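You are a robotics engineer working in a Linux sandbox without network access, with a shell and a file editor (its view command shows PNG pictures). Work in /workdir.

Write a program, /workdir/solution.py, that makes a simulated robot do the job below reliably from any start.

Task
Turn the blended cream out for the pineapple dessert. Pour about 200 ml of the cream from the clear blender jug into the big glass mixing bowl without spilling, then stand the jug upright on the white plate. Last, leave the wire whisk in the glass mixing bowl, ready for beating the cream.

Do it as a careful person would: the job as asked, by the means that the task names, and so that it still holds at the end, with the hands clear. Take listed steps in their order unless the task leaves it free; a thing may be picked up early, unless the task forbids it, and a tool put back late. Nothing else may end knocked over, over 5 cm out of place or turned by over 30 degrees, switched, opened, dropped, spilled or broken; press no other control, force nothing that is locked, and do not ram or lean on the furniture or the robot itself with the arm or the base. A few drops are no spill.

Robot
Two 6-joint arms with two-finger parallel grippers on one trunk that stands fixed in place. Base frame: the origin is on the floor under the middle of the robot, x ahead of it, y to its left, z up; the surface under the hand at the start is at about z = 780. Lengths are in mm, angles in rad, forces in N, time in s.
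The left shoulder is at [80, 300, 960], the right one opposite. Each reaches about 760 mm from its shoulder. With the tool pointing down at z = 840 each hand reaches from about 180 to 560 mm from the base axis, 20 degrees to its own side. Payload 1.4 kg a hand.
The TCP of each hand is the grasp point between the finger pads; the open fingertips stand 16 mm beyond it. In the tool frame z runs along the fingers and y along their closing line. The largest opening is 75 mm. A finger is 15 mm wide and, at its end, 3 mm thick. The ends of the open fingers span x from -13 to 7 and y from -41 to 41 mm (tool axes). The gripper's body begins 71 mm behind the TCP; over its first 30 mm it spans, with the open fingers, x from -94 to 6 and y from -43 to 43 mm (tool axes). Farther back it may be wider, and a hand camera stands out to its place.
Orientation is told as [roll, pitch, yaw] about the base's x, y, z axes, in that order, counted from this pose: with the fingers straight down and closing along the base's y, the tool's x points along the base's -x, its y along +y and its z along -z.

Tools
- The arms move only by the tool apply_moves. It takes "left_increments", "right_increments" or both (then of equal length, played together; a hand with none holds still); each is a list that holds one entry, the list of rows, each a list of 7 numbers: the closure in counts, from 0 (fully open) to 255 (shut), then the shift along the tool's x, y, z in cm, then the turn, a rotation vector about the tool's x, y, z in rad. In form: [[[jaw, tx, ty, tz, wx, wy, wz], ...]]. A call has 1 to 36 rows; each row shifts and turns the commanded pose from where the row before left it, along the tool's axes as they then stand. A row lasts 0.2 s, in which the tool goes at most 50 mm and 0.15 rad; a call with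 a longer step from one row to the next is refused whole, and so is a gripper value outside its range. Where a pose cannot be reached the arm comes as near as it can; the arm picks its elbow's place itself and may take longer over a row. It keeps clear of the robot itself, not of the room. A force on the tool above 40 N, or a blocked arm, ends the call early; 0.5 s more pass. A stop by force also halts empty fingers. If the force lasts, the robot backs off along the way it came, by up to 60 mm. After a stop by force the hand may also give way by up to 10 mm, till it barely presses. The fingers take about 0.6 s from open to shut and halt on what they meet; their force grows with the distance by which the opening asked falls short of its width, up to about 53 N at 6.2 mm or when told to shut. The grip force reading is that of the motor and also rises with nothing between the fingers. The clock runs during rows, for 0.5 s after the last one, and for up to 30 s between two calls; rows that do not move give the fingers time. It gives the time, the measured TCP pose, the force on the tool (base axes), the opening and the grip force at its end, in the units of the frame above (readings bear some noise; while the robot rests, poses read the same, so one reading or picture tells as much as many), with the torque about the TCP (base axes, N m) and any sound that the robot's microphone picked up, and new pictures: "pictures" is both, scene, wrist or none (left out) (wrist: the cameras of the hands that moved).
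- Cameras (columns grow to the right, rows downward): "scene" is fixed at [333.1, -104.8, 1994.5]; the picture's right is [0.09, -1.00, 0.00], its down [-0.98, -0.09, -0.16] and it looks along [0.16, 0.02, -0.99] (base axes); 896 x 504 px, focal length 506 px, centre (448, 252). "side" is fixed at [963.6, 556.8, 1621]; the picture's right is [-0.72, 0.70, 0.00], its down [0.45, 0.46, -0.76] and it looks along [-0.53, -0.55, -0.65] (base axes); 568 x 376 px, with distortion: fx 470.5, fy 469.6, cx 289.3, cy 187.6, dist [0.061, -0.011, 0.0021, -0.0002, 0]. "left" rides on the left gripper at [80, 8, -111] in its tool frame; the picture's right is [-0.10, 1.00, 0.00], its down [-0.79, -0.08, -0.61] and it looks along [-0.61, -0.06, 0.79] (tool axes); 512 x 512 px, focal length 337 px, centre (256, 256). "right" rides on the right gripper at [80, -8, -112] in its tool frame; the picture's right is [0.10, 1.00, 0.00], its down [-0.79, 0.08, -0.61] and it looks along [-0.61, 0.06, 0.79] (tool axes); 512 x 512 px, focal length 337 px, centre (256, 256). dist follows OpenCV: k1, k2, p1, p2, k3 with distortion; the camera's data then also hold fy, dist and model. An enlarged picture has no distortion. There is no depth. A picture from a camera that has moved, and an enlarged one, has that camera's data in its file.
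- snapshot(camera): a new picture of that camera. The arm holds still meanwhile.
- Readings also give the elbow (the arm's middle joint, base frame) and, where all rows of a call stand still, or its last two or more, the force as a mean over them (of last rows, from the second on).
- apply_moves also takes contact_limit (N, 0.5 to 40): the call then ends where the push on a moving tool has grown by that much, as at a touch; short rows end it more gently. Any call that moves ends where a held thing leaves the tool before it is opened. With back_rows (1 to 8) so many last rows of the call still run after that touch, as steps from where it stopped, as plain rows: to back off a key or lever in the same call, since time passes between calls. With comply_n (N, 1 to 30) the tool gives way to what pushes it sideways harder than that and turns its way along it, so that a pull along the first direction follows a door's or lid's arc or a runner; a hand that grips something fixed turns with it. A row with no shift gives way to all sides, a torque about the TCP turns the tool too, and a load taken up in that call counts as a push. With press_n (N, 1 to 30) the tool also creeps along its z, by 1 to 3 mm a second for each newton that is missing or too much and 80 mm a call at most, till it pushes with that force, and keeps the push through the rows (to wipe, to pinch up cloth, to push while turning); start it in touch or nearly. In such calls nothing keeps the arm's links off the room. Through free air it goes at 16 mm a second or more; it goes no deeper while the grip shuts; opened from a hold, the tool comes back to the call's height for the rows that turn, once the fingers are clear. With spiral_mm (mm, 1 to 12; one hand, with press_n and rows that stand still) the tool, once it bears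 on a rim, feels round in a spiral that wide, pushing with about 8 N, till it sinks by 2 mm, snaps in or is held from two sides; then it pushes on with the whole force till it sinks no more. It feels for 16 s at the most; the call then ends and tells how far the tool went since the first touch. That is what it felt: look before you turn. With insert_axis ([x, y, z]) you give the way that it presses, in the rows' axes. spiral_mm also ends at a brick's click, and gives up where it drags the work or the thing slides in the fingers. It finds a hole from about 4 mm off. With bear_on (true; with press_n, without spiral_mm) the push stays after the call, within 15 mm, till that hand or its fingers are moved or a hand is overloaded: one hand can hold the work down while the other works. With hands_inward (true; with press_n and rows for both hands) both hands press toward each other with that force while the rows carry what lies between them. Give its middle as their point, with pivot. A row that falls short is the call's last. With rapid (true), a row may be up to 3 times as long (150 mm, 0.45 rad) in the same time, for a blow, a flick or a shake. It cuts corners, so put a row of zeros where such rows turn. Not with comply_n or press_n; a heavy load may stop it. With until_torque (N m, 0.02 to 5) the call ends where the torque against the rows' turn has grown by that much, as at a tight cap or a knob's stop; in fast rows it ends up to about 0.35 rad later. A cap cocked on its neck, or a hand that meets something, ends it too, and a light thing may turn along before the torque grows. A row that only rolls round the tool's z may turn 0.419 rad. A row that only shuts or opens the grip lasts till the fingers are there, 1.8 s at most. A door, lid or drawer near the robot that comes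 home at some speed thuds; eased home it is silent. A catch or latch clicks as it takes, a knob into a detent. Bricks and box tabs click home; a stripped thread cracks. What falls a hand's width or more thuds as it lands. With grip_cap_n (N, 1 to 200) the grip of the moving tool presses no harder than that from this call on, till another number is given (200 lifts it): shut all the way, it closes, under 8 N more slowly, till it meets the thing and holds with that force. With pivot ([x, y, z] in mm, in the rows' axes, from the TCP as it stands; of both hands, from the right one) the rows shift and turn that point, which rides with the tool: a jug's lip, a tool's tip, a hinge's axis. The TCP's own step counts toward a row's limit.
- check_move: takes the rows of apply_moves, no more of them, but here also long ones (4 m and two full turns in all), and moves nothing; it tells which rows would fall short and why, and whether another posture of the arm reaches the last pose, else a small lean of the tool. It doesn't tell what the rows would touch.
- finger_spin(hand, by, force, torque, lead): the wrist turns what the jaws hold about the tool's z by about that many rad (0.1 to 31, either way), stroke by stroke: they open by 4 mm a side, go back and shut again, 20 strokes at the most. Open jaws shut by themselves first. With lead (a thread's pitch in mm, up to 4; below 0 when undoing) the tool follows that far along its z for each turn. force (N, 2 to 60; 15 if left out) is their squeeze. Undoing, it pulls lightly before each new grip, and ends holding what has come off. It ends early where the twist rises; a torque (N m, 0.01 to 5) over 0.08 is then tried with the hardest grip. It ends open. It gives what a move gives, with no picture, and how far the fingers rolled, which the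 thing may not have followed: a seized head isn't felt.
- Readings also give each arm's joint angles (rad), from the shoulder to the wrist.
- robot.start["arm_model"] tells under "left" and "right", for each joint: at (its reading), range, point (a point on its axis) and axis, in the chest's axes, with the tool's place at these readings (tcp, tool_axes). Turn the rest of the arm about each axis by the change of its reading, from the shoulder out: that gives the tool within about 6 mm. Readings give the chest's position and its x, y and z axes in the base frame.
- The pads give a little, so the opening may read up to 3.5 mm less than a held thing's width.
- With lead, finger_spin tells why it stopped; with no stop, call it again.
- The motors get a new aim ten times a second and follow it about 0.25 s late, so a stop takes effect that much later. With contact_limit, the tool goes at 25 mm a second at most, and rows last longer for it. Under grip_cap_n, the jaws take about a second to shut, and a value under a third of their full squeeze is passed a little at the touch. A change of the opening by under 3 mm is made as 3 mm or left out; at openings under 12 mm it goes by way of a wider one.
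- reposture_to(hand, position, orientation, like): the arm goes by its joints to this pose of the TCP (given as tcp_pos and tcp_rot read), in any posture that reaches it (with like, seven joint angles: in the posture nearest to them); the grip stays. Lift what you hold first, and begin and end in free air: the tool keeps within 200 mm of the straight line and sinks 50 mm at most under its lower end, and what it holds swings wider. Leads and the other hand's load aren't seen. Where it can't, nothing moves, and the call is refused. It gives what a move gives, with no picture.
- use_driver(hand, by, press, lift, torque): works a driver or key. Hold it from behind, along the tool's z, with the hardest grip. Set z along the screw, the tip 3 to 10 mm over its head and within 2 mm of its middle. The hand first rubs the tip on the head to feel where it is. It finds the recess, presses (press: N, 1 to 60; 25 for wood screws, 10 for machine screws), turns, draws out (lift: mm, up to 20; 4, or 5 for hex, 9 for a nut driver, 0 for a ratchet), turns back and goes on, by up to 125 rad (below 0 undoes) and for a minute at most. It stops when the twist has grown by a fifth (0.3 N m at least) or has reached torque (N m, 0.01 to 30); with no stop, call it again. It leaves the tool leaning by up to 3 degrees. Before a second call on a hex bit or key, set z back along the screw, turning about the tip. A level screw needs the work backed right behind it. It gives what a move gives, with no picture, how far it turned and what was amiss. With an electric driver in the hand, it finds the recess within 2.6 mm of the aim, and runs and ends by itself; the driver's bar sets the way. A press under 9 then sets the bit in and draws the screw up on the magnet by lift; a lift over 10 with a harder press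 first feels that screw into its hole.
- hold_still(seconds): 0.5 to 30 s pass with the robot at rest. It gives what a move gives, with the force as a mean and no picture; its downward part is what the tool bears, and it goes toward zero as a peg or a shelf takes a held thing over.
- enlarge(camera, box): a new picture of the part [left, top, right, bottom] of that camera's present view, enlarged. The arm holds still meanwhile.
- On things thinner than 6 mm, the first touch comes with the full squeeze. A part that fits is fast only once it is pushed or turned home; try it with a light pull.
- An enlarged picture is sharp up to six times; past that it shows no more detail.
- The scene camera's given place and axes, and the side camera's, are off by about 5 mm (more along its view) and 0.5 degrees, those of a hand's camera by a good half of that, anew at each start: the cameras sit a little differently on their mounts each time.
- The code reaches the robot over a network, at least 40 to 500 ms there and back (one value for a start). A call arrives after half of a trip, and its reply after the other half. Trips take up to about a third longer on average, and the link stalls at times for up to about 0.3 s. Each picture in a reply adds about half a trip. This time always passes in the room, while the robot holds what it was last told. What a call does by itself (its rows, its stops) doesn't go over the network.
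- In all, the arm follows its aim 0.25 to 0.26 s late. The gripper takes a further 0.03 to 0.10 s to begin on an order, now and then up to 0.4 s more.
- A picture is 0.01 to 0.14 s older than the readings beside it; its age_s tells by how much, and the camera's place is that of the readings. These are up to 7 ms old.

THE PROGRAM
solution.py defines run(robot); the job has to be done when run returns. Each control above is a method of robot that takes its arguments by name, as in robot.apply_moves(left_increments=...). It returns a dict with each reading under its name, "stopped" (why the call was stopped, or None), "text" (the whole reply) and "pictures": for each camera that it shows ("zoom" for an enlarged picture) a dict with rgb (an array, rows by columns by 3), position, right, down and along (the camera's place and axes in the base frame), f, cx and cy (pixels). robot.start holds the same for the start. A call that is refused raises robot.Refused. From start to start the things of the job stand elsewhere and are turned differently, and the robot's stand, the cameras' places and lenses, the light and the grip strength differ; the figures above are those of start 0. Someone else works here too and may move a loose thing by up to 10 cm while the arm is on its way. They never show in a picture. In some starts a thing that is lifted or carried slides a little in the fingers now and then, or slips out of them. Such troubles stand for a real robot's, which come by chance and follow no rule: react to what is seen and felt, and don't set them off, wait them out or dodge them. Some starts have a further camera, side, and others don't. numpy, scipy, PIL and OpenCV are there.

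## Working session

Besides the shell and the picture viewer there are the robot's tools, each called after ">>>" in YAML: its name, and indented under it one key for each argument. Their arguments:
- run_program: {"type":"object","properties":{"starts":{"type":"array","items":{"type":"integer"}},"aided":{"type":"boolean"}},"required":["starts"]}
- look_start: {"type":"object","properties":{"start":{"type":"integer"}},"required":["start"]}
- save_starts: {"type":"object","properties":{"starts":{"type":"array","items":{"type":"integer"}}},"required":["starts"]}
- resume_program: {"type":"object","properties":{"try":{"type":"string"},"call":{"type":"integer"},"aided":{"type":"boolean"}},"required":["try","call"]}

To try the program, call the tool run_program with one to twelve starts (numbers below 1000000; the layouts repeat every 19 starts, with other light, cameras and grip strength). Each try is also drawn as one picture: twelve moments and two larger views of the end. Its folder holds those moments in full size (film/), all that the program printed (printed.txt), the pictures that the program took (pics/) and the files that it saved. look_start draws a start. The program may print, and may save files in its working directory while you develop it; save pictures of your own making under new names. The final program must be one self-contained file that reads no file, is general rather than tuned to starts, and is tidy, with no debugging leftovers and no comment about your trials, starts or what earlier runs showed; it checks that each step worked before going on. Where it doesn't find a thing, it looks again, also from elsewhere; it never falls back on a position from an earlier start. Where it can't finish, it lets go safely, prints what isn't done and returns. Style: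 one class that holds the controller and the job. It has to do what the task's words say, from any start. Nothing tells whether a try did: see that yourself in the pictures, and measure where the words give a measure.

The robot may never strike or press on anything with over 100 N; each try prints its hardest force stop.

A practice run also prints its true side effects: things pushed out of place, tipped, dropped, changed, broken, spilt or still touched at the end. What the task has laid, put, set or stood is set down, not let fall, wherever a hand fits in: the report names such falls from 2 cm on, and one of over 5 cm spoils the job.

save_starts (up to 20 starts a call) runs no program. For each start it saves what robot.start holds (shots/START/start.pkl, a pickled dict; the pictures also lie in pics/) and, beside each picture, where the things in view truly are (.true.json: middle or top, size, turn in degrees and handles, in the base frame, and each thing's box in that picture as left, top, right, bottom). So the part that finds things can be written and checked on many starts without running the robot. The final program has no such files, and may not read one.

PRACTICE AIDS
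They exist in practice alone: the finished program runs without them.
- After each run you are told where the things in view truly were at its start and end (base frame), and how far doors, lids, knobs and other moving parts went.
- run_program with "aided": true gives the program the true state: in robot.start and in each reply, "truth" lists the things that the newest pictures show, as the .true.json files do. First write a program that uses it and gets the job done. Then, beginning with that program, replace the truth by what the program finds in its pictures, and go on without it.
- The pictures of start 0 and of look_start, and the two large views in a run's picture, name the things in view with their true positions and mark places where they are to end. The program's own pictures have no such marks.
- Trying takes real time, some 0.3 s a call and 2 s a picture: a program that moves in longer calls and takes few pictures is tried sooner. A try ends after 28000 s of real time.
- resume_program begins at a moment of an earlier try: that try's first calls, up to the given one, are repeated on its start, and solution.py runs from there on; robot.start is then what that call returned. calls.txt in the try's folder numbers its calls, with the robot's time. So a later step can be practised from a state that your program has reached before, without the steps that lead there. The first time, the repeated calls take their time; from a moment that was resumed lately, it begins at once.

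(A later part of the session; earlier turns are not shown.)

```bash
cd /workdir/dev; cat sol.py
```

```text
"""Pour 200 ml of cream from the blender jug into the glass bowl, stand the jug on the plate
and leave the whisk in the bowl.

Things are found by laying their outlines over the camera pictures. The arms are steered in joint
space, with the sag of their soft joints under the jug's weight added to every command.
Lengths are in mm, angles in rad, forces in N, volumes in ml.
"""
from contextlib import suppress
from functools import partial
from itertools import product
from types import SimpleNamespace

import cv2
import numpy as np
from scipy.ndimage import maximum_filter1d, uniform_filter1d
from scipy.spatial.transform import Rotation

TABLE = 780.0
PORTION = 200.0
UP = np.array([0.0, 0.0, 1.0])

# ---------------------------------------------------------------- arms

SIDES = {"left": 1, "right": -1}
POINTING_DOWN = np.diag([-1.0, 1.0, -1.0])
LOWER = np.array([-2.583, -1.536, 0.36, -1.536, -1.536, -2.059])
UPPER = np.array([2.583, 2.059, 3.054, 1.536, 1.536, 2.059])
UPPER_ARM, FOREARM, ELBOW_BEND, WRIST, HAND_Z, HAND_X = 264.0, 252.2, 0.2402, 74.0, 166.3, 44.0
STIFFNESS = np.array([80.0, 80.0, 80.0, 10.0, 10.0, 10.0])  # N m per rad
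MAX_SAG = 70.0  # a call that ends with the tool much farther from its command counts as blocked
MAX_SLACK = 0.14  # how much of the margin to the joints' limits a plan may give up
PARKED = np.array([0.0, -0.35, 1.45, 1.45, 0.0, 0.0])
RAISED = np.array([0.0, -0.4, 1.5, 0.5, 0.0, 0.0])
OPEN, AJAR, NARROW, SHUT = 0, 120, 153, 255  # closures for gaps of 75, 40, 30 and 0 mm


def turn(vector):
    return Rotation.from_rotvec(vector).as_matrix()


def turn_vector(R):
    return Rotation.from_matrix(R).as_rotvec()


def heading(yaw, tilt=0.0):
    """Axes turned about the vertical by yaw, with their x then dipped by tilt."""
    return turn(np.multiply.outer(yaw, UP)) @ turn(np.multiply.outer(tilt, [0.0, 1.0, 0.0]))


def yaw_of(R):
    return np.arctan2(-R[0, 1], R[1, 1])


def tilt_of(R):
    return np.arctan2(-R[2, 0], R[2, 2])


def wrap(angle):
    return (angle + np.pi) % (2 * np.pi) - np.pi


def ease(n):
    t = np.arange(1, n + 1) / n
    return t * t * (3 - 2 * t)


def glide(start, goal, n):
    """n rows that go smoothly from start to goal."""
    return start + np.outer(ease(n), goal - start)


def forward(side, q):
    """Joint angles (..., 6) -> TCP, tool axes, a point on each joint and each joint's axis."""
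    q1, q2, q3, q4, q5, q6 = np.moveaxis(np.asarray(q, float)[..., None], -2, 0)
    out = np.concatenate([np.cos(q1), np.sin(q1), 0 * q1], -1)
    across = np.cross(UP, out)

    def link(angle):
        return np.sin(angle) * out + np.cos(angle) * UP

    base = np.array([60.0, 300.0 * side, 960.0]) + 0 * out
    shoulder = base + 20 * out
    elbow = shoulder + UPPER_ARM * link(q2)
    wrist = elbow + FOREARM * link(q2 + q3 - ELBOW_BEND)
    pitch = q2 + q3 + q4
    hand = wrist + WRIST * link(pitch)
    under = link(pitch + np.pi / 2)
    z = link(pitch) * np.cos(q5) + across * np.sin(q5)
    x = under * np.cos(q6) + np.cross(z, under) * np.sin(q6)
    return (hand + HAND_Z * z + HAND_X * x, np.stack([x, np.cross(z, x), z], -1),
            np.stack([base, shoulder, elbow, wrist, hand, hand], -2),
            np.stack([UP + 0 * out, across, across, across, -under, z], -2))


def inverse(side, p, R):
    """TCP and tool axes -> joint angles and how far they are from a limit or from full stretch."""
    x, z = R[..., :, 0], R[..., :, 2]
    hand = p - HAND_Z * z - HAND_X * x - [60.0, 300.0 * side, 960.0]
    q1 = np.arctan2(hand[..., 1], hand[..., 0])
    out = np.stack([np.cos(q1), np.sin(q1), 0 * q1], -1)
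    q5 = np.arcsin(np.clip((z * np.cross(UP, out)).sum(-1), -1, 1))
    pitch = wrap(np.arctan2((z * out).sum(-1), z[..., 2]) - np.pi / 2) + np.pi / 2
    under = np.cos(pitch)[..., None] * out - np.sin(pitch)[..., None] * UP
    q6 = np.arctan2((np.cross(under, x) * z).sum(-1), (under * x).sum(-1))
    reach = np.hypot(hand[..., 0], hand[..., 1]) - 20 - WRIST * np.sin(pitch)
    height = hand[..., 2] - WRIST * np.cos(pitch)
    span = np.hypot(reach, height)
    cosine = (span ** 2 - UPPER_ARM ** 2 - FOREARM ** 2) / (2 * UPPER_ARM * FOREARM)
    bend = np.arccos(np.clip(cosine, -1, 0.98))
    q2 = np.arctan2(reach, height) - np.arctan2(FOREARM * np.sin(bend), UPPER_ARM + FOREARM * np.cos(bend))
    q3 = bend + ELBOW_BEND
    q = np.stack([q1, q2, q3, pitch - q2 - q3, q5, q6], -1)
    return q, np.minimum(np.minimum(q - LOWER, UPPER - q).min(-1), (UPPER_ARM + FOREARM + 7 - span) / 120)


def counter_sag(side, q, weight, centre):
    """Joint angles to command so that the arm stands at q with a weight at centre (tool axes)."""
    p, R, points, axes = forward(side, q)
    lever = ((p + R @ centre)[..., None, :] - points) / 1000
    return q + np.cross(axes, lever)[..., 2] * np.asarray(weight)[..., None] / STIFFNESS


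def hand_balls(side):
    """Balls (x, y, z, radius in tool axes) that enclose a hand and its camera."""
    pairs = [(-3, 22, 8, 9), (-10, 25, -12, 16), (-20, 29, -38, 22), (-22, 34, -58, 22), (-66, 34, -58, 22),
             (-20, 30, -85, 28), (-68, 30, -85, 28)]
    return np.array([(x, s * y, z, r) for x, y, z, r in pairs for s in (1, -1)]
                    + [(-44, 0, -125, 36), (-44, 0, -166, 45), (-95, 0, -166, 35), (80, 8 * side, -114, 15),
                       (40, 0, -120, 14)], float)


def place(points, origin, R):
    return origin[..., None, :] + points[:, :3] @ np.swapaxes(R, -1, -2)


def gaps(centres, radii, posts):
    """Sideways and upward gaps between balls and upright cylinders (x, y, radius, top)."""
    aside = np.hypot(centres[..., None, 0] - posts[:, 0], centres[..., None, 1] - posts[:, 1]) - posts[:, 2]
    return aside - radii[:, None], centres[..., None, 2] - posts[:, 3] - radii[:, None]


def arm_balls(side, q, carried=np.zeros((0, 4))):
    """Centres and radii of balls that enclose an arm, its hand and what that carries."""
    p, R, points, _ = forward(side, q)
    balls = np.vstack([hand_balls(side), carried])
    t = np.linspace(0.25, 1, 4)[:, None]
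    links = [points[..., k, None, :] * (1 - t) + points[..., k + 1, None, :] * t for k in (1, 2)]
    return np.concatenate([place(balls, p, R)] + links, -2), np.r_[balls[:, 3], np.full(8, 42.0)]


def clearance(side, q, posts, carried=np.zeros((0, 4))):
    """Least gap between the cylinders and the arm with the balls that it carries."""
    return np.maximum(*gaps(*arm_balls(side, q, carried), posts)).min((-1, -2))


# ---------------------------------------------------------------- pictures

BLUE, EDGE, PALE, WIRE = range(4)  # a blue line, any edge, an edge from warm to pale, a thin line
DIRECTIONS = 12


def project(picture, points):
    """Column, row and pixels per mm of points in a picture."""
    d = points - picture["position"]
    z = np.maximum(d @ picture["along"], 1.0)
    x, y = d @ picture["right"] / z, d @ picture["down"] / z
    if picture.get("dist") is not None:
        k1, k2, p1, p2, k3 = picture["dist"]
        r2 = np.minimum(x * x + y * y, 1.5)
        gain = 1 + r2 * (k1 + r2 * (k2 + r2 * k3))
        x, y = (x * gain + 2 * p1 * x * y + p2 * (r2 + 2 * x * x), y * gain + p1 * (r2 + 2 * y * y) + 2 * p2 * x * y)
    f = picture["f"]
    return picture["cx"] + f * x - 0.5, picture["cy"] + picture.get("fy", f) * y - 0.5, f / z


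def in_sight(picture, points, centres, radii):
    """Which of the points lie within a picture and behind none of the balls."""
    u, v, scale = project(picture, points)
    ball_u, ball_v, ball_scale = (a[..., None, :] for a in project(picture, centres))
    covered = np.hypot(u[..., None] - ball_u, v[..., None] - ball_v) < radii * ball_scale
    rows, columns = picture["rgb"].shape[:2]
    return (u > 0) & (u < columns) & (v > 0) & (v < rows) & ~(covered & (ball_scale > scale[..., None])).any(-1)


def blur(image, width):
    return cv2.GaussianBlur(image, (0, 0), float(width))


def slopes(image):
    return cv2.Sobel(image, -1, 1, 0, scale=1 / 8), cv2.Sobel(image, -1, 0, 1, scale=1 / 8)


def curvatures(image):
    dx, dy = slopes(image)
    return np.stack([*slopes(dx), slopes(dy)[1]], -1)


def line_maps(picture, near, outline):
    """How much each pixel looks like a piece of the outline, in percent.

    The indices are coarse to fine, kind of line, its direction, row and column."""
    scale = min(float(project(picture, near)[2]), 2.5)
    light = np.log(picture["rgb"].astype(np.float32) + 15)
    tint = light[..., 2] - light[..., 0]
    thickness = max(0.7, 1.1 * scale)
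    grey, hue = slopes(blur(light.mean(-1), 0.7)), slopes(blur(tint, 1.0))
    blue, thin = curvatures(blur(tint, thickness)), curvatures(blur(light.mean(-1), 0.7 * thickness))
    steep = np.hypot(*slopes(blur(light.mean(-1), 1.5 * thickness)))
    maps = np.zeros((3, 4, DIRECTIONS, tint.shape[0] + 2, tint.shape[1] + 2), np.int8)
    for k in range(DIRECTIONS):
        c, s = float(np.cos(np.pi * k / DIRECTIONS)), float(np.sin(np.pi * k / DIRECTIONS))
        across, along = (np.array(w, np.float32) for w in ([c * c, 2 * c * s, s * s], [s * s, -2 * c * s, c * c]))
        warming = c * hue[0] + s * hue[1]
        for kind in np.unique(outline[:, 8]).astype(int):
            if kind == BLUE:
                ridge = np.maximum(-(blue @ across) - np.abs(blue @ along), 0) * (thickness ** 2 + 1)
                sign = ridge / (ridge + 0.04)
            elif kind == EDGE:
                edge = np.maximum(np.hypot(c * grey[0] + s * grey[1], 2 * warming)
                                  - 2 * np.hypot(c * grey[1] - s * grey[0], 2 * (c * hue[1] - s * hue[0])), 0)
                sign = edge / (edge + 0.03)
            elif kind == PALE:
                sign = np.tanh(warming / 0.04)
            else:
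                wire = np.maximum((np.abs(thin @ across) - 2 * np.abs(thin @ along)) * (thickness + 0.5)
                                  - 1.3 * steep, 0)
                sign = wire / (wire + 0.02)
            clutter = 0.7 * cv2.blur(cv2.blur(sign, (21, 21)), (21, 21))
            for level, width in enumerate((max(2.0, 3.0 * scale), max(1.2, 1.3 * scale), 0.6)):
                maps[level, kind, k, 1:-1, 1:-1] = np.rint(100 * (blur(sign, width) - clutter)).clip(-127, 127)
    return maps


def stroke(points, kind, weight, aside=0.0):
    """Outline rows for a polyline; aside shifts it sideways in the picture, as the flank of a tube."""
    n = len(points) - 1
    aside = np.broadcast_to(aside, n + 1)
    return np.c_[points[:-1], points[1:], aside[:-1], aside[1:], np.full(n, kind), np.full(n, weight / n)]


def flanks(points, radius, weight):
    return np.vstack([stroke(points, EDGE, weight / 2, s * np.asarray(radius)) for s in (1, -1)])


def circle(radius, height, n=48):
    a = np.linspace(0, 2 * np.pi, n + 1)
    radius = radius / np.cos(np.pi / n)
    return np.c_[radius * np.cos(a), radius * np.sin(a), height + 0 * a]


def divide(corners, n):
    corners = np.array(corners, float)
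    way = np.r_[0, np.cumsum(np.linalg.norm(np.diff(corners, axis=0), axis=1))]
    return np.stack([np.interp(np.linspace(0, way[-1], n + 1), way, c) for c in corners.T], 1)


def trace(picture, outline, origins, axes):
    """Column, row and normal direction of each piece of an outline, for many poses."""
    u0, v0, scale = project(picture, place(outline, origins, axes))
    u1, v1, _ = project(picture, place(outline[:, 3:], origins, axes))
    du, dv = u1 - u0, v1 - v0
    scale = scale / (np.hypot(du, dv) + 1e-6)
    aside, flare = scale * (outline[:, 6] + outline[:, 7]) / 2, scale * (outline[:, 7] - outline[:, 6])
    return (u0 + u1) / 2 - dv * aside, (v0 + v1) / 2 + du * aside, np.arctan2(dv * flare - du, dv + du * flare)


def match(picture, maps, outline, origins, axes):
    """How well the outline lies on the picture in each of the poses."""
    u, v, normal = trace(picture, outline, origins, axes)
    k = np.rint(normal * (DIRECTIONS / np.pi)).astype(int)
    kind = outline[:, 8].astype(int)
    row, column = (np.clip(a + 1.5, 0, n - 1).astype(int) for a, n in zip((v, u), maps.shape[2:]))
    found = maps[kind, k % DIRECTIONS, row, column]
    return np.where((kind == PALE) & (k % (2 * DIRECTIONS) >= DIRECTIONS), -found, found) @ outline[:, 9] / 100


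def fit(picture, outline, origin, R, spread, rng, tries=6000, keep=3, pivot=None):
    """The pose near the given one in which the outline matches best.

    spread holds the doubt in x, y, z and in the turns about them; a wide one is searched evenly.
    The turns go round the outline's middle, but those about x and y round pivot if one is given."""
    maps, spread = picture["maps"], np.array(spread, float)
    middle = origin + R @ np.average(outline[:, :3], 0, np.abs(outline[:, 9]))
    pivot = middle if pivot is None else pivot
    wide = spread > [45, 45, 45, 1.5, 1.5, 1.5]

    def poses(x):
        x = x * spread
        tilts = turn(x[:, 3:] * [1, 1, 0])
        turns = tilts @ turn(x[:, 3:] * UP)
        return pivot + x[:, :3] + tilts @ (middle - pivot) + turns @ (origin - middle), turns @ R

    def value(x, level):
        return match(picture, maps[level], outline, *poses(x)) - 0.002 * (x * x) @ ~wide

    seeds = np.where(wide, rng.uniform(-1, 1, (tries, 6)), rng.normal(size=(tries, 6)))
    promise = np.concatenate([value(x, 0) for x in np.array_split(seeds, tries // 500)])
    tipping = 10 / (83 + np.linalg.norm(middle - pivot))
    step = np.minimum(1, np.array([10, 10, 10, tipping, tipping, 0.12]) / spread)
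    results = []
    for _ in range(keep):
        x, cover = seeds[promise.argmax()], np.diag(step ** 2)
        promise[np.linalg.norm((seeds - x) / step, axis=1) < 3] = -np.inf
        for level in [0] * 6 + [1] * 7 + [2] * 7:
            trials = x + rng.normal(size=(200, 6)) @ np.linalg.cholesky(cover + 1e-10 * np.eye(6)).T
            best = trials[np.argsort(-value(trials, level))[:18]]
            cover = 0.35 * cover + 0.78 * (best - x).T @ (best - x) / len(best)
            x = best.mean(0)
        results.append((value(x[None], 2)[0], x))
    score, x = max(results, key=lambda result: result[0])
    origins, axes = poses(x[None])
    return SimpleNamespace(origin=origins[0], R=axes[0], score=score, picture=picture)


def best_of(finds):
    return max(filter(None, finds), key=lambda find: find.score, default=None)


# ---------------------------------------------------------------- the things, each in its own axes

# Jug: origin under its middle, x toward the spout. Whisk: origin at its middle, x toward the wires.
HANDLE = [(-72, 0, 203), (-101, 0, 201), (-108.5, 0, 196), (-113, 0, 187), (-110, 0, 111), (-93.5, 0, 75),
          (-60, 0, 68.5)]
LIP = np.array([83.0, 0.0, 220.0])
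JUG_CENTRE = np.array([-8.0, 0.0, 85.0])
JUG_WEIGHT = 5.8
JUG_FLOOR, JUG_BORE, JUG_TAPER, SPOUT_ROOT = 18.0, 46.0, 0.113, 188.0
JUG_BALLS = np.vstack([np.c_[circle(r - 8, h, 12)[1:], np.full(12, 8.0)]
                       for r, h in ((47, 8), (54, 60), (61, 115), (67, 170), (74, 213))]
                      + [np.c_[divide(HANDLE, 7), np.full(8, 9.0)], [(76, 0, 213, 8)]])
BOWL_RADIUS, BOWL_HEIGHT = 116.0, 101.0
PLATE_FLOOR = 7.0
WHISK_HEIGHT, WHISK_SLOPE = 19.7, -0.073
WHISK_BALLS = np.array([(-130, 0, 0, 14), (-95, 0, 0, 14), (-60, 0, 0, 14), (-25, 0, 0, 14), (10, 0, 0, 14),
                        (45, 0, 0, 20), (82, 0, 0, 28), (117, 0, 0, 28)], float)


def jug_outline(band, brim, handle):
    """The blue band under the rim, the rim and the handle count by these weights."""
    rim = circle(73.8 + 9 * np.exp(-(wrap(np.linspace(0, 2 * np.pi, 65)) / 0.22) ** 2), 220, 64)
    return np.vstack([stroke(circle(69.8, 202.5), BLUE, band), stroke(rim, BLUE, brim), stroke(rim, EDGE, 0.1),
                      stroke(circle(47, 17.5, 32), EDGE, 0.08), stroke(circle(46.5, -3.5, 32), EDGE, 0.08),
                      flanks(divide(HANDLE, 24), 8.1, handle),
                      flanks(divide([(0, 0, 21), (0, 0, 195)], 10), np.linspace(50, 69.5, 11), 0.07)])


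def bowl_outline():
    axis = divide([(0, 0, 10), (0, 0, 90)], 12)
    rings = ((115.3, 99, 64, 0.15), (47.5, 3, 32, 0.12), (65, 6, 32, 0.15))
    return np.vstack([stroke(circle(r, h, n), EDGE, weight) for r, h, n, weight in rings]
                     + [flanks(circle(117, 100, 64), 2.4, 0.43),
                        flanks(axis, np.interp(axis[:, 2], [10, 37, 63, 90], [68.5, 92.6, 105.2, 112.3]), 0.15)])


def plate_outline():
    return np.vstack([stroke(circle(99.9, 19, 64), kind, 0.5) for kind in (EDGE, PALE)])


def steel_outline(weight):
    """The whisk's handle: pale steel whose flanks mirror the table."""
    axis = divide([(-131, 0, 0), (-24, 0, 0)], 14)
    return np.vstack([flanks(axis, 10, 0.43 * weight), stroke(axis, PALE, 0.28 * weight, 8),
                      stroke(axis[::-1], PALE, 0.28 * weight, 8)])


def whisk_outline():
    x = np.array([-14, 15, 40, 60, 78, 92, 104, 115, 124, 131, 137])
    r = np.array([4.5, 9.5, 15.7, 21, 24.7, 26, 25.2, 22.3, 18, 12, 3])
    wires = [stroke(np.c_[x, r * np.cos(a), r * np.sin(a)], WIRE, 0.15) for a in np.arange(10) * np.pi / 5]
    ends = [stroke(circle(9, end, 8)[:, [2, 0, 1]], EDGE, 0.03) for end in (-133, -21)]
    bare = [flanks(divide([(a, 0, 0), (b, 0, 0)], 4), aside, -0.08) for a, b, aside in
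            ((-200, -155, 10), (-200, -155, 20), (-110, -10, 26), (160, 205, 10), (160, 205, 24))]
    return np.vstack(wires + ends + bare + [steel_outline(0.3)])


def handle_outline():
    """What a hand's camera sees of the whisk from close by."""
    return np.vstack([steel_outline(0.7), stroke(divide([(-136, 7, 0), (-136, -7, 0)], 4), PALE, 0.15),
                      stroke(circle(9.5, -25, 12)[3:10, ::-1] * [1, 1, -1], EDGE, 0.06),
                      flanks(divide([(-16, 0, 0), (25, 0, 0)], 5), np.linspace(4.5, 12, 6), 0.1),
                      flanks(divide([(-175, 0, 0), (-145, 0, 0)], 4), 9, -0.1)])


# middle, size: what an enlarged picture has to show; sure: the least match that counts as seen;
# rise: the doubt in height; spin: the doubt in yaw; region: x, y and how far round that to search.
THINGS = {
    "jug": SimpleNamespace(outline=jug_outline(0.35, 0.17, 0.19), middle=[-10, 0, 115], size=170, sure=0.25,
                           rise=6, spin=np.pi, region=(620, 20, 220, 280)),
    "bowl": SimpleNamespace(outline=bowl_outline(), middle=[0, 0, 55], size=150, sure=0.16,
                            rise=4, spin=0.001, region=(590, -260, 200, 280)),
    "plate": SimpleNamespace(outline=plate_outline(), middle=[0, 0, 15], size=135, sure=0.33,
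                             rise=6, spin=0.001, region=(540, 280, 210, 260)),
    "whisk": SimpleNamespace(outline=whisk_outline(), middle=[0, 0, 0], size=190, sure=0.23,
                             rise=1, spin=np.pi, region=(460, -20, 150, 260)),
    "near jug": SimpleNamespace(outline=jug_outline(0.3, 0.3, 0.4), middle=[-10, 0, 115], sure=0.18),
    "near whisk": SimpleNamespace(outline=handle_outline(), middle=[-80, 0, 0], sure=0.29),
}


def jug_radius(level):
    return JUG_BORE + JUG_TAPER * (level - JUG_FLOOR)


def jug_volume(level):
    return np.pi / (3000 * JUG_TAPER) * (jug_radius(level) ** 3 - JUG_BORE ** 3)


def cream_heights(up, level, share, angle):
    """How far along the jug's axis a level surface lies, at a share of the bore and an angle round it."""
    slope = share * (up[0] * np.cos(angle) + up[1] * np.sin(angle))
    return (level - jug_radius(0) * slope) / (up[2] + JUG_TAPER * slope)


def cream_volume(up, level):
    """Volume under a surface at this level above the jug's origin; up is the vertical in the jug's axes."""
    heights = cream_heights(up, level, np.sqrt((np.arange(40)[:, None] + 0.5) / 40), np.arange(72) * np.pi / 36)
    return jug_volume(np.maximum(heights, JUG_FLOOR)).mean()


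def cream_outline(up, level):
    angles = np.linspace(-np.pi, np.pi, 241)
    heights = cream_heights(up, level, 1.0, angles)
    shore = np.c_[jug_radius(heights) * np.cos(angles), jug_radius(heights) * np.sin(angles), heights]
    shore = shore[heights > JUG_FLOOR]
    return stroke(divide(np.vstack([shore, shore[:1]]), 120), EDGE, 1.0)


def lip_of(pose):
    """Where the lip is for a pose (x, y, z, yaw, tilt) of the jug."""
    return pose[:3] + heading(*pose[3:]) @ LIP


def volume_kept(tilt):
    """How much cream stays behind the spout at this tilt."""
    up = heading(0.0, tilt)[2]
    return cream_volume(up, up @ [jug_radius(SPOUT_ROOT), 0, SPOUT_ROOT])


def tilt_to_keep(volume):
    tilts = np.radians(np.arange(83, 50, -0.5))
    return np.interp(volume, [volume_kept(tilt) for tilt in tilts], tilts)


DEPTH = 8.0  # how far the TCP goes past what the fingers close on


def grip_on_jug(way, point, width, snug, slant, pitch, heights, twist=0.0, around=0.0, liking=1.0):
    """A grip, in the jug's axes, for fingers that come along its wall and close across it.

    The fingers' opening reads width on it, and no more than snug once they are far enough past it.
    The approach lists how far before and above the grip the hand halts on its way there.
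    At the end of that the hand turns toward the jug by twist."""
    R = heading(0.0, -slant) @ heading(way * (np.pi / 2 + twist), pitch - np.pi / 2) @ POINTING_DOWN
    return SimpleNamespace(thing="jug", point=heading(around) @ (point + DEPTH * R[:, 2]), axes=heading(around) @ R,
                           approach=(*zip((81, 81, 58, 38), heights), (18, 2), (0, 0)),
                           twist=way * twist, width=width, snug=snug, liking=liking)


def grip_on_whisk(flip, lean, roll):
    """A grip from above on the whisk's handle, with the fingertips just on the table."""
    R = turn([roll, 0, 0]) @ heading(0.0, lean - WHISK_SLOPE) @ heading(flip) @ POINTING_DOWN
    return SimpleNamespace(thing="whisk", point=np.array([-97.0, 0, 0]) - (2 + 6 * abs(lean)) * R[:, 2], axes=R,
                           approach=((110, 30), (100, 0), (50, 0), (22, 0), (0, 0)),
                           twist=0.0, liking=1 - 0.5 * abs(lean) - abs(roll))


WHISK_GRIPS = [grip_on_whisk(flip, lean, roll) for roll in (0.0, 0.25, -0.25)
               for flip, leans in ((0.0, (0, 0.3, -0.3, -0.55)), (np.pi, (0, 0.3, -0.3, 0.55))) for lean in leans]
# One finger goes through the jug's handle. The twist makes the jug's weight swing it against the hand, not away.
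# The steeper pitch keeps the wrist higher, over the bowl or the whisk.
PITCHES = ((0.09, (197, 57, 31, 14), 1.0), (0.15, (185, 71, 49, 22), 0.4))
HANDLE_GRIPS, PLAIN_GRIPS = ([grip_on_jug(way, (-111, 0, 141), 15.5, 15.65, 0.0, pitch, heights, twist, liking=liking)
                              for pitch, heights, liking in PITCHES for way in (1, -1)] for twist in (0.28, 0.0))
# Where those are out of reach, the jug is first moved a little way with a plain grip, or by its rim.
RIM_GRIPS = [grip_on_jug(way, (-71, 0, 212), 8.0, np.inf, JUG_TAPER, 0.5, (45, 45, 24, 10), around=np.radians(around))
             for way in (1, -1) for around in (*range(45, 155, 15), *range(-45, -155, -15))]
HOVER = 30.0  # at this height the jug is lined up before it is set down
CRUISE = 45.0  # it is carried this high over everything
DROOP = 90.0  # and by this much higher once it hangs askew
INSET = 16.0  # how far past the bowl's middle the whisk's wires are laid
REST_TILT = 1.0  # at this tilt the jug's lip is over the bowl and no cream runs yet
```

```bash
cd /workdir/dev; sed -n 1,500p job.py
```

```text
class CreamJob:
    def __init__(self, robot):
        self.robot = robot
        self.reading = robot.start
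        self.cameras = robot.start["pictures"]
        self.shifts = {key: np.zeros(3) for key in product(THINGS, self.cameras)}  # make the fixed cameras agree
        self.rng = np.random.default_rng(0)
        self.arms = {}
        for name, side in SIDES.items():
            arm = SimpleNamespace(name=name, side=side, jaw=OPEN, load=0.0, centre=np.zeros(3),
                                  dazzled=self.cameras[name]["rgb"].mean() > 195)  # its camera is overexposed
            arm.command = self.pose(arm)
            self.arms[name] = arm
            self.resync(arm)
        self.seen = {}  # origin and axes of each thing, as the fixed cameras have them
        self.hold = None  # how the jug sits in a hand
        self.scores = {}  # how well each thing matched when it was last found
        self.tried = []  # grips that have been tried on the whisk
        self.volume = 270.0  # cream in the jug
        self.fill = None  # cream that was in it at first
        self.keep = None  # cream that is to stay in it
        self.tilt = None  # how far the jug is to be tipped for the next portion
        self.slack = 0.0  # by how much the safety margins of the plans are cut
        self.back = 700.0  # beyond this x the table is taken to be crowded

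    # ------------------------------------------------------------ moving an arm

    def pose(self, arm):
        turned = Rotation.from_euler("xyz", self.reading[arm.name + "_tcp_rot"]).as_matrix()
        return np.array(self.reading[arm.name + "_tcp_pos"]), turned @ POINTING_DOWN

    def joints(self, arm):
        return inverse(arm.side, *self.pose(arm))[0]

    def gap(self, arm):
        return self.reading[arm.name + "_finger_gap"]

    def resync(self, arm, beyond=0.0):
        """Work out from where the arm stands, with its load, what it is commanded to, if it is so far off that."""
        if np.linalg.norm(self.pose(arm)[0] - arm.command[0]) >= beyond:
            arm.aim, arm.trim = self.joints(arm), np.zeros(6)
            arm.command = forward(arm.side, counter_sag(arm.side, arm.aim, arm.load, arm.centre))[:2]

    def play(self, arm, path, load=None, jaw=None):
        """Run through joint angles, one row each, bearing the given weights. False if stopped."""
        arm.jaw = arm.jaw if jaw is None else jaw
        path = np.array(path)
        load = np.broadcast_to(arm.load if load is None else load, len(path))
        commands = np.clip(counter_sag(arm.side, path, load, arm.centre) + arm.trim, LOWER + 0.015, UPPER - 0.015)
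        targets, turns = forward(arm.side, commands)[:2]
        sags = np.linalg.norm(targets - forward(arm.side, path)[0], axis=1)
        p, R = arm.command
        steps = []
        for target, axes, sag, weight in zip(targets, turns, sags, load):
            swing = turn_vector(R.T @ axes)
            n = int(max(np.linalg.norm(target - p) / 48, np.linalg.norm(swing) / 0.145)) + 1
            shift = (target - p) / n
            for _ in range(n):
                row = [arm.jaw, *(R.T @ shift / 10).tolist(), *(swing / n).tolist()]
                p, R = p + shift, R @ turn(swing / n)
                steps.append((row, (p, R), sag, weight))
        arm.aim = path[-1]
        while steps:
            n = len(steps)
            if n > 36:
                n = min(range(36, 3, -1), key=lambda k: max(steps[k - 1][2], MAX_SAG - 15))
            rows = [[step[0] for step in steps[:n]]]
            self.reading = self.robot.apply_moves(**{arm.name + "_increments": rows}, pictures="none")
            arm.command, arm.load, steps = steps[n - 1][1], steps[n - 1][3], steps[n:]
            if self.reading["stopped"]:
                self.resync(arm)
                return False
        return True

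    def straight(self, arm, p, R=None, step=20.0, jaw=None):
        p0, R0 = forward(arm.side, arm.aim)[:2]
        swing = turn_vector(R0.T @ (R0 if R is None else R))
        t = ease(int(1.5 * max(np.linalg.norm(p - p0) / step, np.linalg.norm(swing) / 0.1)) + 2)[:, None]
        return self.play(arm, inverse(arm.side, p0 + (p - p0) * t, R0 @ turn(swing * t))[0], jaw=jaw)

    def set_jaw(self, arm, jaw):
        return self.play(arm, [arm.aim] * 8, jaw=jaw)

    def trim(self, arm):
        """Make up for the part of the way that the joints' friction has held back."""
        arm.trim = np.clip(arm.trim + 0.7 * (arm.aim - self.joints(arm)), -0.05, 0.05)

    def posts(self, *but):
        """The crowded back of the table and the things of the job, as upright cylinders (x, y, radius, top)."""
        rows = [(self.back + 1e4, 0, 1e4, TABLE + 95), (self.back + 65 + 1e4, 0, 1e4, TABLE + 155)]
        shapes = {"bowl": [(0, BOWL_RADIUS, BOWL_HEIGHT)], "plate": [(0, 100, 20)],
                  "jug": [(4, 80, 221), (-105, 18, 212)],
                  "whisk": [(x, r + 4, WHISK_HEIGHT + r - WHISK_SLOPE * x) for x, _, _, r in WHISK_BALLS]}
        for name, (origin, R) in self.seen.items():
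            if name not in but:
                rows += [(*(origin + x * R[:, 0])[:2], r, TABLE + top) for x, r, top in shapes[name]]
        return np.array(rows, float)

    def travel(self, arm, goal, jaw=None, carried=np.zeros((0, 4))):
        """Swing to the joint angles goal, over the top of whatever is in the way."""
        def raised(q):
            return np.r_[q[0], RAISED[1:4], q[4:]]

        def drawn_in(q):
            return np.r_[q[0], RAISED[1:]]

        start, posts, ways = arm.aim, self.posts(), []
        for stops in ([], [raised((start + goal) / 2)], map(raised, (start, goal)), map(drawn_in, (start, goal))):
            corners = [start, *stops, goal]
            path = np.vstack([glide(a, b, int(np.abs(b - a).max() / 0.08) + 2) for a, b in zip(corners, corners[1:])])
            room = clearance(arm.side, path, posts, carried)
            ways.append((min(room.min() - min(room[0], room[-1], 55) + 5, 0), path))
        arm.trim = np.zeros(6)
        if not self.play(arm, max(ways, key=lambda way: way[0])[1], jaw=jaw):
            raise RuntimeError(f"the {arm.name} arm was stopped on its way")

    def park(self, arm):
        self.travel(arm, PARKED, AJAR)
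        self.resync(arm, 12)

    # ------------------------------------------------------------ looking

    def picture(self, camera, name, origin, R, size=None):
        """A new picture with its line maps for a thing in about this pose; with a size, enlarged to that much."""
        near = origin + R @ THINGS[name].middle
        if size is None:
            picture = self.robot.snapshot(camera=camera)["pictures"][camera]
        else:
            whole = (self.robot.snapshot(camera=camera)["pictures"] if camera in SIDES else self.cameras)[camera]
            u, v, scale = project(whole, near)
            rows, columns = whole["rgb"].shape[:2]
            half = min(size * scale, rows / 2 - 1)
            u, v = np.clip(u, half, columns - half), np.clip(v, half, rows - half)
            box = [int(edge) for edge in (u - half, v - half, u + half, v + half)]
            picture = self.robot.enlarge(camera=camera, box=box)["pictures"]["zoom"]
        return {**picture, "camera": camera, "position": picture["position"] + self.shifts[name, camera],
                "maps": line_maps(picture, near, THINGS[name].outline)}

    def views(self, name, origins, axes, **joints):
        """The share of a thing that each fixed camera sees past the arms, as they stand or with the joints given."""
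        outline, views = THINGS[name].outline, {}
        points, weights = place(outline, origins, axes), np.abs(outline[:, 9])
        for camera in sorted(self.cameras.keys() - SIDES):
            left, right = (in_sight(self.cameras[camera], points, *arm_balls(arm.side, joints.get(arm.name, arm.aim)))
                           for arm in self.arms.values())
            views[camera] = (left & right) @ weights / weights.sum()
        return views

    def fixed_cameras(self, name, origin, R):
        """The fixed cameras, best first: a steep view tells a thing's place, a shallow one the held jug's tilt."""
        views = self.views(name, origin, R)
        favour = -0.4 if self.hold and name == "jug" else 0.4
        return sorted(views, key=lambda camera: favour * self.cameras[camera]["along"][2] - views[camera])

    def look(self, name, origin, R, spread, camera=None, tries=6000, share=1.0, enlarge=True):
        """Fit a thing that is about in this pose, with at least a share of it in view. None if it isn't there."""
        thing = THINGS[name]
        for camera in [camera] if camera else self.fixed_cameras(name, origin, R):
            picture = self.picture(camera, name, origin, R, thing.size if enlarge else None)
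            found = fit(picture, thing.outline, origin, R, spread, self.rng, tries)
            if found.score > thing.sure * share:
                return found
        return None

    def glimpse(self, name, origin, R, arm, share=1.0):
        """Fit a thing in the picture of a hand's camera, which may point some degrees off its reading."""
        thing = THINGS[name]
        picture = self.picture(arm.name, name, origin, R)
        rough = fit(picture, thing.outline, origin, R, [20, 20, 15, 0.06, 0.06, 0.09], self.rng, 100000, 14,
                    picture["position"])
        found = fit(picture, thing.outline, rough.origin, rough.R, [5, 5, 5, 0.03, 0.03, 0.06], self.rng)
        return found if found.score > thing.sure * share else None

    @staticmethod
    def resting(name, origin, yaw):
        if name == "whisk":
            return np.r_[origin[:2], TABLE + WHISK_HEIGHT], heading(yaw, WHISK_SLOPE)
        return np.r_[origin[:2], TABLE], heading(yaw)

    def overlook(self, arm, spot):
        """Aim a hand's camera at a spot on the table, from high up."""
        out = spot[:2] - [60, 300 * arm.side]
        pitch = np.pi / 2 + np.arctan2(390, np.linalg.norm(out) - 110) + 0.27
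        bend = min(pitch - 1.1, 1.45)
        self.travel(arm, np.array([np.arctan2(out[1], out[0]), pitch - 1.45 - bend, 1.45, bend, 0, 0]), OPEN)

    def look_again(self, name, rough, share=1.0):
        """Make sure of a rough find in an enlarged picture of a fixed camera."""
        thing = THINGS[name]
        spread = [30, 30, thing.rise, 0.008, 0.008, min(thing.spin, 0.15)]
        return self.look(name, *self.resting(name, rough.origin, yaw_of(rough.R)), spread, tries=12000, share=share)

    def scan(self, name, camera, centre, half_x, half_y):
        """The best match of a thing, turned any way, on a part of the table."""
        thing = THINGS[name]
        centre, R = self.resting(name, centre, 0.0)
        picture = self.picture(camera, name, centre, R, None if camera in SIDES else half_y + thing.size - 80)
        doubt = [10, 0.05, 0.05] if camera in SIDES else [5, 0.008, 0.008]
        return fit(picture, thing.outline, centre, R, [half_x, half_y, *doubt, thing.spin], self.rng, 60000, 8)

    def search(self, name):
        """Hunt for a thing all over its part of the table, with one camera after another."""
        thing = THINGS[name]
        x, y, half_x, half_y = thing.region
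        near, far = ("left", "right") if y > 100 else ("right", "left")
        views = [("scene", 0), (near, 0)] if name in ("jug", "plate") else [(near, 0), ("scene", 0)]
        for camera, aside in views + [("side", 0), (near, 130), (near, -130), (far, 0)]:
            arm = self.arms.get(camera)
            if camera not in self.cameras or arm and arm.jaw == SHUT:
                continue
            if arm:
                self.overlook(arm, np.array([x - 20, y + aside]))
            rough = self.scan(name, camera, np.array([x, y]), half_x, half_y)
            if arm:
                self.park(arm)
            plain = rough.score > 1.4 * thing.sure
            found = self.look_again(name, rough, 0.7 if plain else 1.0) if rough.score > 0.8 * thing.sure else None
            if found:
                return found
            if plain and arm and name == "whisk":
                return rough  # the fixed cameras may not have it in view
        return None

    def note(self, name, found):
        self.seen[name], self.scores[name] = self.resting(name, found.origin, yaw_of(found.R)), found.score

    def find(self, name):
        """Look for a thing where it last stood, else near there, else anywhere. A hand at work may half hide it."""
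        thing, finds = THINGS[name], []

        def matches_like_before(share):
            return best_of(finds) and best_of(finds).score > share * self.scores[name]

        if name in self.seen:
            share = 0.55 if self.hold else np.clip(0.7 * self.scores[name] / thing.sure, 0.55, 1)
            finds.append(self.look(name, *self.seen[name], [12, 12, thing.rise, 0.008, 0.008, 0.05], share=share))
            if not matches_like_before(0.8):
                camera = self.fixed_cameras(name, *self.seen[name])[0]
                finds.append(self.look_again(name, self.scan(name, camera, self.seen[name][0], 120, 120)))
        if not matches_like_before(0.3 if self.hold else 0.55):
            finds.append(self.search(name))
        if not any(finds):
            raise RuntimeError(f"the {name} is nowhere to be seen")
        return best_of(finds)

    def locate(self, name):
        found = self.find(name)
        self.note(name, found)
        return found

    def confirm(self, name):
        """Make sure that a thing still stands where the present move expects it."""
        found = self.find(name)
        if np.linalg.norm((found.origin - self.seen[name][0])[:2]) > (12 if name == "plate" else 25):
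            self.note(name, found)
            raise RuntimeError(f"the {name} has been moved")

    def view_jug(self):
        """Fits of the standing jug by every camera; together they settle where its handle points."""
        outline, jugs = THINGS["jug"].outline, [self.locate("jug")]
        jugs += [self.look("jug", *self.seen["jug"], [6, 6, 6, 0.008, 0.008, 0.05], camera, share=0.6)
                 for camera in self.cameras if camera not in (*SIDES, jugs[0].picture["camera"])]
        for arm in self.arms.values():
            self.overlook(arm, self.seen["jug"][0])
            rough = self.glimpse("jug", *self.seen["jug"], arm, 0.6)
            if rough:
                jugs.append(self.look("jug", rough.origin, rough.R, [4, 4, 4, 0.02, 0.02, 0.02], arm.name, share=0.6))
            self.park(arm)
        jugs = list(filter(None, jugs))
        turns = heading(np.radians(np.arange(360.0)))
        total = sum(maximum_filter1d(match(jug.picture, jug.picture["maps"][1], outline, jug.origin, jug.R @ turns),
                                     11, mode="wrap") for jug in jugs)
        best = turns[uniform_filter1d(total, 7, mode="wrap").argmax()]
        jugs = [fit(jug.picture, outline, jug.origin, jug.R @ best, [4, 4, 4, 0.008, 0.008, 0.08], self.rng)
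                for jug in jugs]
        self.note("jug", jugs[0])
        return jugs

    @staticmethod
    def measure_cream(jugs, up=None):
        """Volume of the cream at rest, from its shore line in fitted pictures of the jug, and how well that shows."""
        grid, total = np.arange(15.0, 450.0), 0.0
        for jug in jugs:
            vertical = jug.R[2] if up is None else up
            levels = np.arange(-20.0, 90.0, 0.2)
            volumes = np.array([cream_volume(vertical, level) for level in levels])
            levels, volumes = levels[volumes > 10], volumes[volumes > 10]
            signs = [match(jug.picture, jug.picture["maps"][2], cream_outline(vertical, level),
                           jug.origin[None], jug.R[None])[0] for level in levels]
            total = total + np.interp(grid, volumes, np.convolve(signs, np.hanning(7) / 3, "same"))
        return float(grid[total.argmax()]), total.max()

    def measure_standing(self):
        volume, plainness = self.measure_cream(self.view_jug(), UP)
        if plainness < 0.25 or volume < 0.8 * PORTION:
            raise RuntimeError("no portion of cream shows in the jug")
        return volume

    # ------------------------------------------------------------ planning for the jug

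    def no_plan(self, reason):
        """The error for a plan that can't be made. The next one gets slimmer margins, or else starts empty-handed."""
        if self.slack < MAX_SLACK:
            self.slack += MAX_SLACK / 2
        else:
            self.put_back()
        return RuntimeError(reason)

    def weight(self):
        return JUG_WEIGHT + 0.0098 * self.volume

    @staticmethod
    def tool_at(grip, origins, axes, stop=None):
        """TCP and tool axes for a grip on a thing in these poses, or for a stop (before, above) on the way there."""
        R, p = axes @ grip.axes, origins + axes @ grip.point
        if stop is None:
            return p, R
        entering = heading(-grip.twist) @ R
        return p - DEPTH * R[..., 2] + (DEPTH - stop[0]) * entering[..., 2] + stop[1] * UP, entering

    def hand_at(self, arm, grip, origins, axes, stop=None):
        """Joint angles for that, and their margin."""
        return inverse(arm.side, *self.tool_at(grip, origins, axes, stop))

    def approach_ease(self, arm, grip, origins, axes, posts=None):
        """Positive where a hand can come down and take a thing in these poses; the more the better."""
        posts, worst = self.posts(grip.thing) if posts is None else posts, 1.0
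        for stop in (*grip.approach, None):
            q, margin = self.hand_at(arm, grip, origins, axes, stop)
            room = clearance(arm.side, q, posts) - 6 + 130 * self.slack
            worst = np.minimum(worst, np.minimum((margin - 0.12 + self.slack) / 0.2, room / 25))
        return worst

    def bearing(self, arm, grip, origins, axes, load):
        """Joint angles, margin and command for an arm that bears the jug in these poses.

        Where the wrist would run into its stop, hand and jug dip about the lip; the dip is the last result."""
        lips, centre, dip = origins + axes @ LIP, grip.axes.T @ (JUG_CENTRE - grip.point), 0.0
        for _ in range(8):
            q, margin = self.hand_at(arm, grip, lips - axes @ LIP, axes)
            command = counter_sag(arm.side, q, load, centre)
            step = 0.2 * (LOWER[3] + 0.03 - command[..., 3]).clip(0)
            axes, dip = turn(step[..., None] * forward(arm.side, q)[3][..., 3, :]) @ axes, dip + step
        return q, margin, command, dip

    def bearing_ease(self, arm, grip, origins, axes):
        """Positive where an arm can hold the jug still in the air; the more the better."""
        q, margin, command, dip = self.bearing(arm, grip, origins, axes, self.weight())
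        sag = np.linalg.norm(forward(arm.side, command)[0] - forward(arm.side, q)[0], axis=-1)
        return np.min([(margin - 0.14 + self.slack) / 0.2, (MAX_SAG + 40 * self.slack - sag) / 20,
                       (0.1 + self.slack / 2 - dip) / 0.1], 0)

    @staticmethod
    def headroom(arm, grip, origins, axes, posts, aside, above):
        """By how much the jug and the hand on it would have to rise to pass over everything."""
        balls = hand_balls(arm.side)
        balls = np.vstack([JUG_BALLS, np.c_[place(balls, grip.point, grip.axes), balls[:, 3]]])
        beside, over = gaps(place(balls, origins, axes), balls[:, 3], posts)
        beside[..., :2] += aside
        return np.where(beside < aside, above - over, 0).max((-1, -2)).clip(0)

    def route(self, arm, grip, start, goal):
        """Poses (x, y, z, yaw, tilt) that take the jug from start to goal clear of everything."""
        goal = np.r_[goal[:3], start[3] + wrap(goal[3] - start[3]), goal[4]]
        change = np.abs(goal - start)
        n = int(np.clip(max(np.linalg.norm(change[:3]) / 14, np.hypot(*change[3:]) / 0.06), 5, 21))
        way = np.vstack([start, glide(start, goal, n)])
        axes = heading(way[:, 3], way[:, 4])
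        balls, posts = place(JUG_BALLS, way[:, :3], axes), self.posts("jug")
        posts[:2, 0] = np.maximum(posts[:2, 0], posts[:2, 2] + balls[0, :, 0].max() + 12)  # as far as it reaches now
        droop = DROOP if self.hold and self.hold.loose else 0.0
        cruise = CRUISE + droop - 120 * self.slack
        rise = np.maximum(self.headroom(arm, grip, way[:, :3], axes, posts, 22 + droop / 2, cruise),
                          TABLE + cruise - (balls[..., 2] - JUG_BALLS[:, 3]).min(-1))
        way[:, 2] += uniform_filter1d(maximum_filter1d(rise, 5), 5)

        def shift(a, b):
            return glide(a, b, int(min(np.ceil(abs(b[2] - a[2]) / 8 - 0.2), 6)) or 1)

        return np.vstack([shift(start, way[0]), way[1:], shift(way[-1], goal)])

    def best_goal(self, arm, grip, start, goals, merit):
        """Of these poses of the jug, the one of most merit to which the arm can carry it from start, if any."""
        for k in np.argsort(-merit)[:min(25, np.sum(merit > 0))]:
            if start is not None:
                way = self.route(arm, grip, start, goals[k])
                q, margin = self.bearing(arm, grip, way[:, :3], heading(way[:, 3], way[:, 4]), self.weight())[:2]
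                if margin.min() < 0.03 - 0.8 * self.slack or np.abs(np.diff(q, axis=0)).max() > 0.45:
                    continue
            return SimpleNamespace(pose=goals[k], merit=merit[k])
        return None

    def over_bowl(self, yaw, tilt):
        """Pose of the jug with its lip a little short of the bowl's middle, as low as the rim allows."""
        yaw, tilt = np.broadcast_arrays(yaw, tilt)
        height = BOWL_HEIGHT + 20 + 95 / np.tan(np.minimum(tilt, 1.35) + 0.11)
        lip = self.seen["bowl"][0] - 25 * heading(yaw)[..., 0] + height[..., None] * UP
        return np.concatenate([lip - heading(yaw, tilt) @ LIP, yaw[..., None], tilt[..., None]], -1)

    def pouring_goal(self, arm, grip, start=None):
        yaws, merit = np.radians(np.arange(-180, 180, 5.0)), 1.0
        for tilt in (1.45, 1.25, REST_TILT):
            goals = self.over_bowl(yaws, tilt)
            origins, axes = goals[:, :3], heading(yaws, goals[:, 4])
            blocked = self.headroom(arm, grip, origins, axes, self.posts("jug"), 5.0, 8.0) > 0
            views = self.views("jug", origins, axes, **{arm.name: self.hand_at(arm, grip, origins, axes)[0]})
            shown = (2 * np.max(list(views.values()), 0) - 0.3).clip(0.02)
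            merit = np.minimum(merit, np.minimum(self.bearing_ease(arm, grip, origins, axes) - 9 * blocked, shown))
        return self.best_goal(arm, grip, start, goals, merit)

    def plate_goal(self, arm, grip, start=None):
        yaws = np.radians(np.arange(-180, 180, 5.0))
        origins, axes = self.seen["plate"][0] + PLATE_FLOOR * UP + 0 * yaws[:, None], heading(yaws)
        merit = np.minimum(self.approach_ease(arm, grip, origins, axes),
                           self.bearing_ease(arm, grip, origins + HOVER * UP, axes))
        return self.best_goal(arm, grip, start, np.c_[origins + HOVER * UP, yaws, 0 * yaws], merit)

    def swapping_goal(self, arm, grip, start, takers):
        """A free place on the table where this hand can leave the jug to one of the takers."""
        x, y, yaws = (a.ravel() for a in np.meshgrid(np.arange(500, 700, 25.0), np.arange(-125, 230, 25.0),
                                                     np.radians(np.arange(-180, 180, 10.0))))
        origins, axes = np.c_[x, y, TABLE + 0 * x], heading(yaws)
        merit = self.approach_ease(arm, grip, origins, axes)
        origins, axes, yaws, merit = (a[merit > 0] for a in (origins, axes, yaws, merit))
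        room = np.maximum(*gaps(place(JUG_BALLS, origins, axes), JUG_BALLS[:, 3], self.posts("jug"))).min((-1, -2))
        merit = np.min([merit, (room - 22) / 25,
                        np.max([self.approach_ease(*taker, origins, axes) for taker in takers], 0)], 0)
        merit *= np.where(self.bearing_ease(arm, grip, origins + HOVER * UP, axes) > 0, 1.0, 0.5)
        merit /= 1 + np.linalg.norm(origins[:, :2] - start[:2], axis=1) / 1000
        return self.best_goal(arm, grip, start, np.c_[origins + HOVER * UP, yaws, 0 * yaws], merit)

    # ------------------------------------------------------------ handling the jug

    def sight(self, arm, grip, origin, R, first):
        """The pose of a thing as the camera of the approaching hand has it. None if it isn't there."""
        if grip.thing == "jug":
            share = 0.2 if arm.dazzled else 1.0
            if first:
                found = self.glimpse("near jug", origin, R, arm, share)
            else:
                spread = [6, 6, 6, 0.02, 0.02, 0.02]
                found = self.look("near jug", origin, R, spread, arm.name, 12000, 0.75 * share, enlarge=False)
            return found and (found.origin, found.R)
        if arm.dazzled:
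            return origin, R  # steel does not show to it; wide open fingers make up for that
        spread = [28, 28, 2, 0.015, 0.015, 0.08] if first else [4, 4, 2, 0.015, 0.015, 0.02]
        found = self.look("near whisk", origin, R, spread, arm.name, 30000, enlarge=False)
        if not found or np.linalg.norm(found.origin - origin) > 50:
            return None
        return np.r_[found.origin[:2], origin[2]], heading(yaw_of(found.R), WHISK_SLOPE)

    def reach_for(self, arm, grip):
        """Bring the open fingers to a grip on a thing, guided by the hand's camera. False if it has moved."""
        origin, R = self.seen[grip.thing]
        self.travel(arm, self.hand_at(arm, grip, origin, R, grip.approach[0])[0],
                    OPEN if arm.dazzled and grip.thing == "whisk" else AJAR)
        if grip.thing == "jug":
            if not self.look("jug", origin, R, [4, 4, 4, 0.008, 0.008, 0.02], share=0.6):
                self.park(arm)
                return False
        for k, (stop, step) in enumerate(zip(grip.approach[1:], (35, 18, 12, 10, 10))):
            went = self.straight(arm, *self.tool_at(grip, origin, R, stop), step)
            pose = went and (self.sight(arm, grip, origin, R, k == 0) if k < 2 else (origin, R))
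            if not pose:
                self.withdraw(arm, np.array(grip.approach[k::-1]) - stop)
                return False
            origin, R = pose
            if k and stop[0]:
                self.trim(arm)
        return True

    def withdraw(self, arm, stops):
        """Draw the fingers back along their length and up, by these amounts in turn, and park the arm."""
        p, R = forward(arm.side, arm.aim)[:2]
        arm.trim = np.zeros(6)
        for k, (back, up) in enumerate(stops):
            self.straight(arm, p - back * R[:, 2] + up * UP, step=12 + 8 * k)
        self.park(arm)

    def twist(self, arm, angle, jaw):
        """Loosen the fingers, turn the hand about the handle that is between them, and set the jaw."""
        self.set_jaw(arm, NARROW)
        self.resync(arm, 20)
        p, R = forward(arm.side, arm.aim)[:2]
        self.straight(arm, p + DEPTH * (heading(angle) @ R - R)[:, 2], heading(angle) @ R)
        self.set_jaw(arm, jaw)

    def let_go(self, arm, grip):
        self.hold = None
        self.play(arm, [self.joints(arm)] * 2, load=0.0)
        self.twist(arm, -grip.twist, AJAR)
        self.withdraw(arm, grip.approach[-2::-1])

    def seat(self, arm, grip, tries):
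        """Go in farther while the jug is held by the very tips of the fingers."""
        for _ in range(tries):
            if grip.snug < self.gap(arm) < grip.width + 4.5:
                p, R = forward(arm.side, arm.aim)[:2]
```

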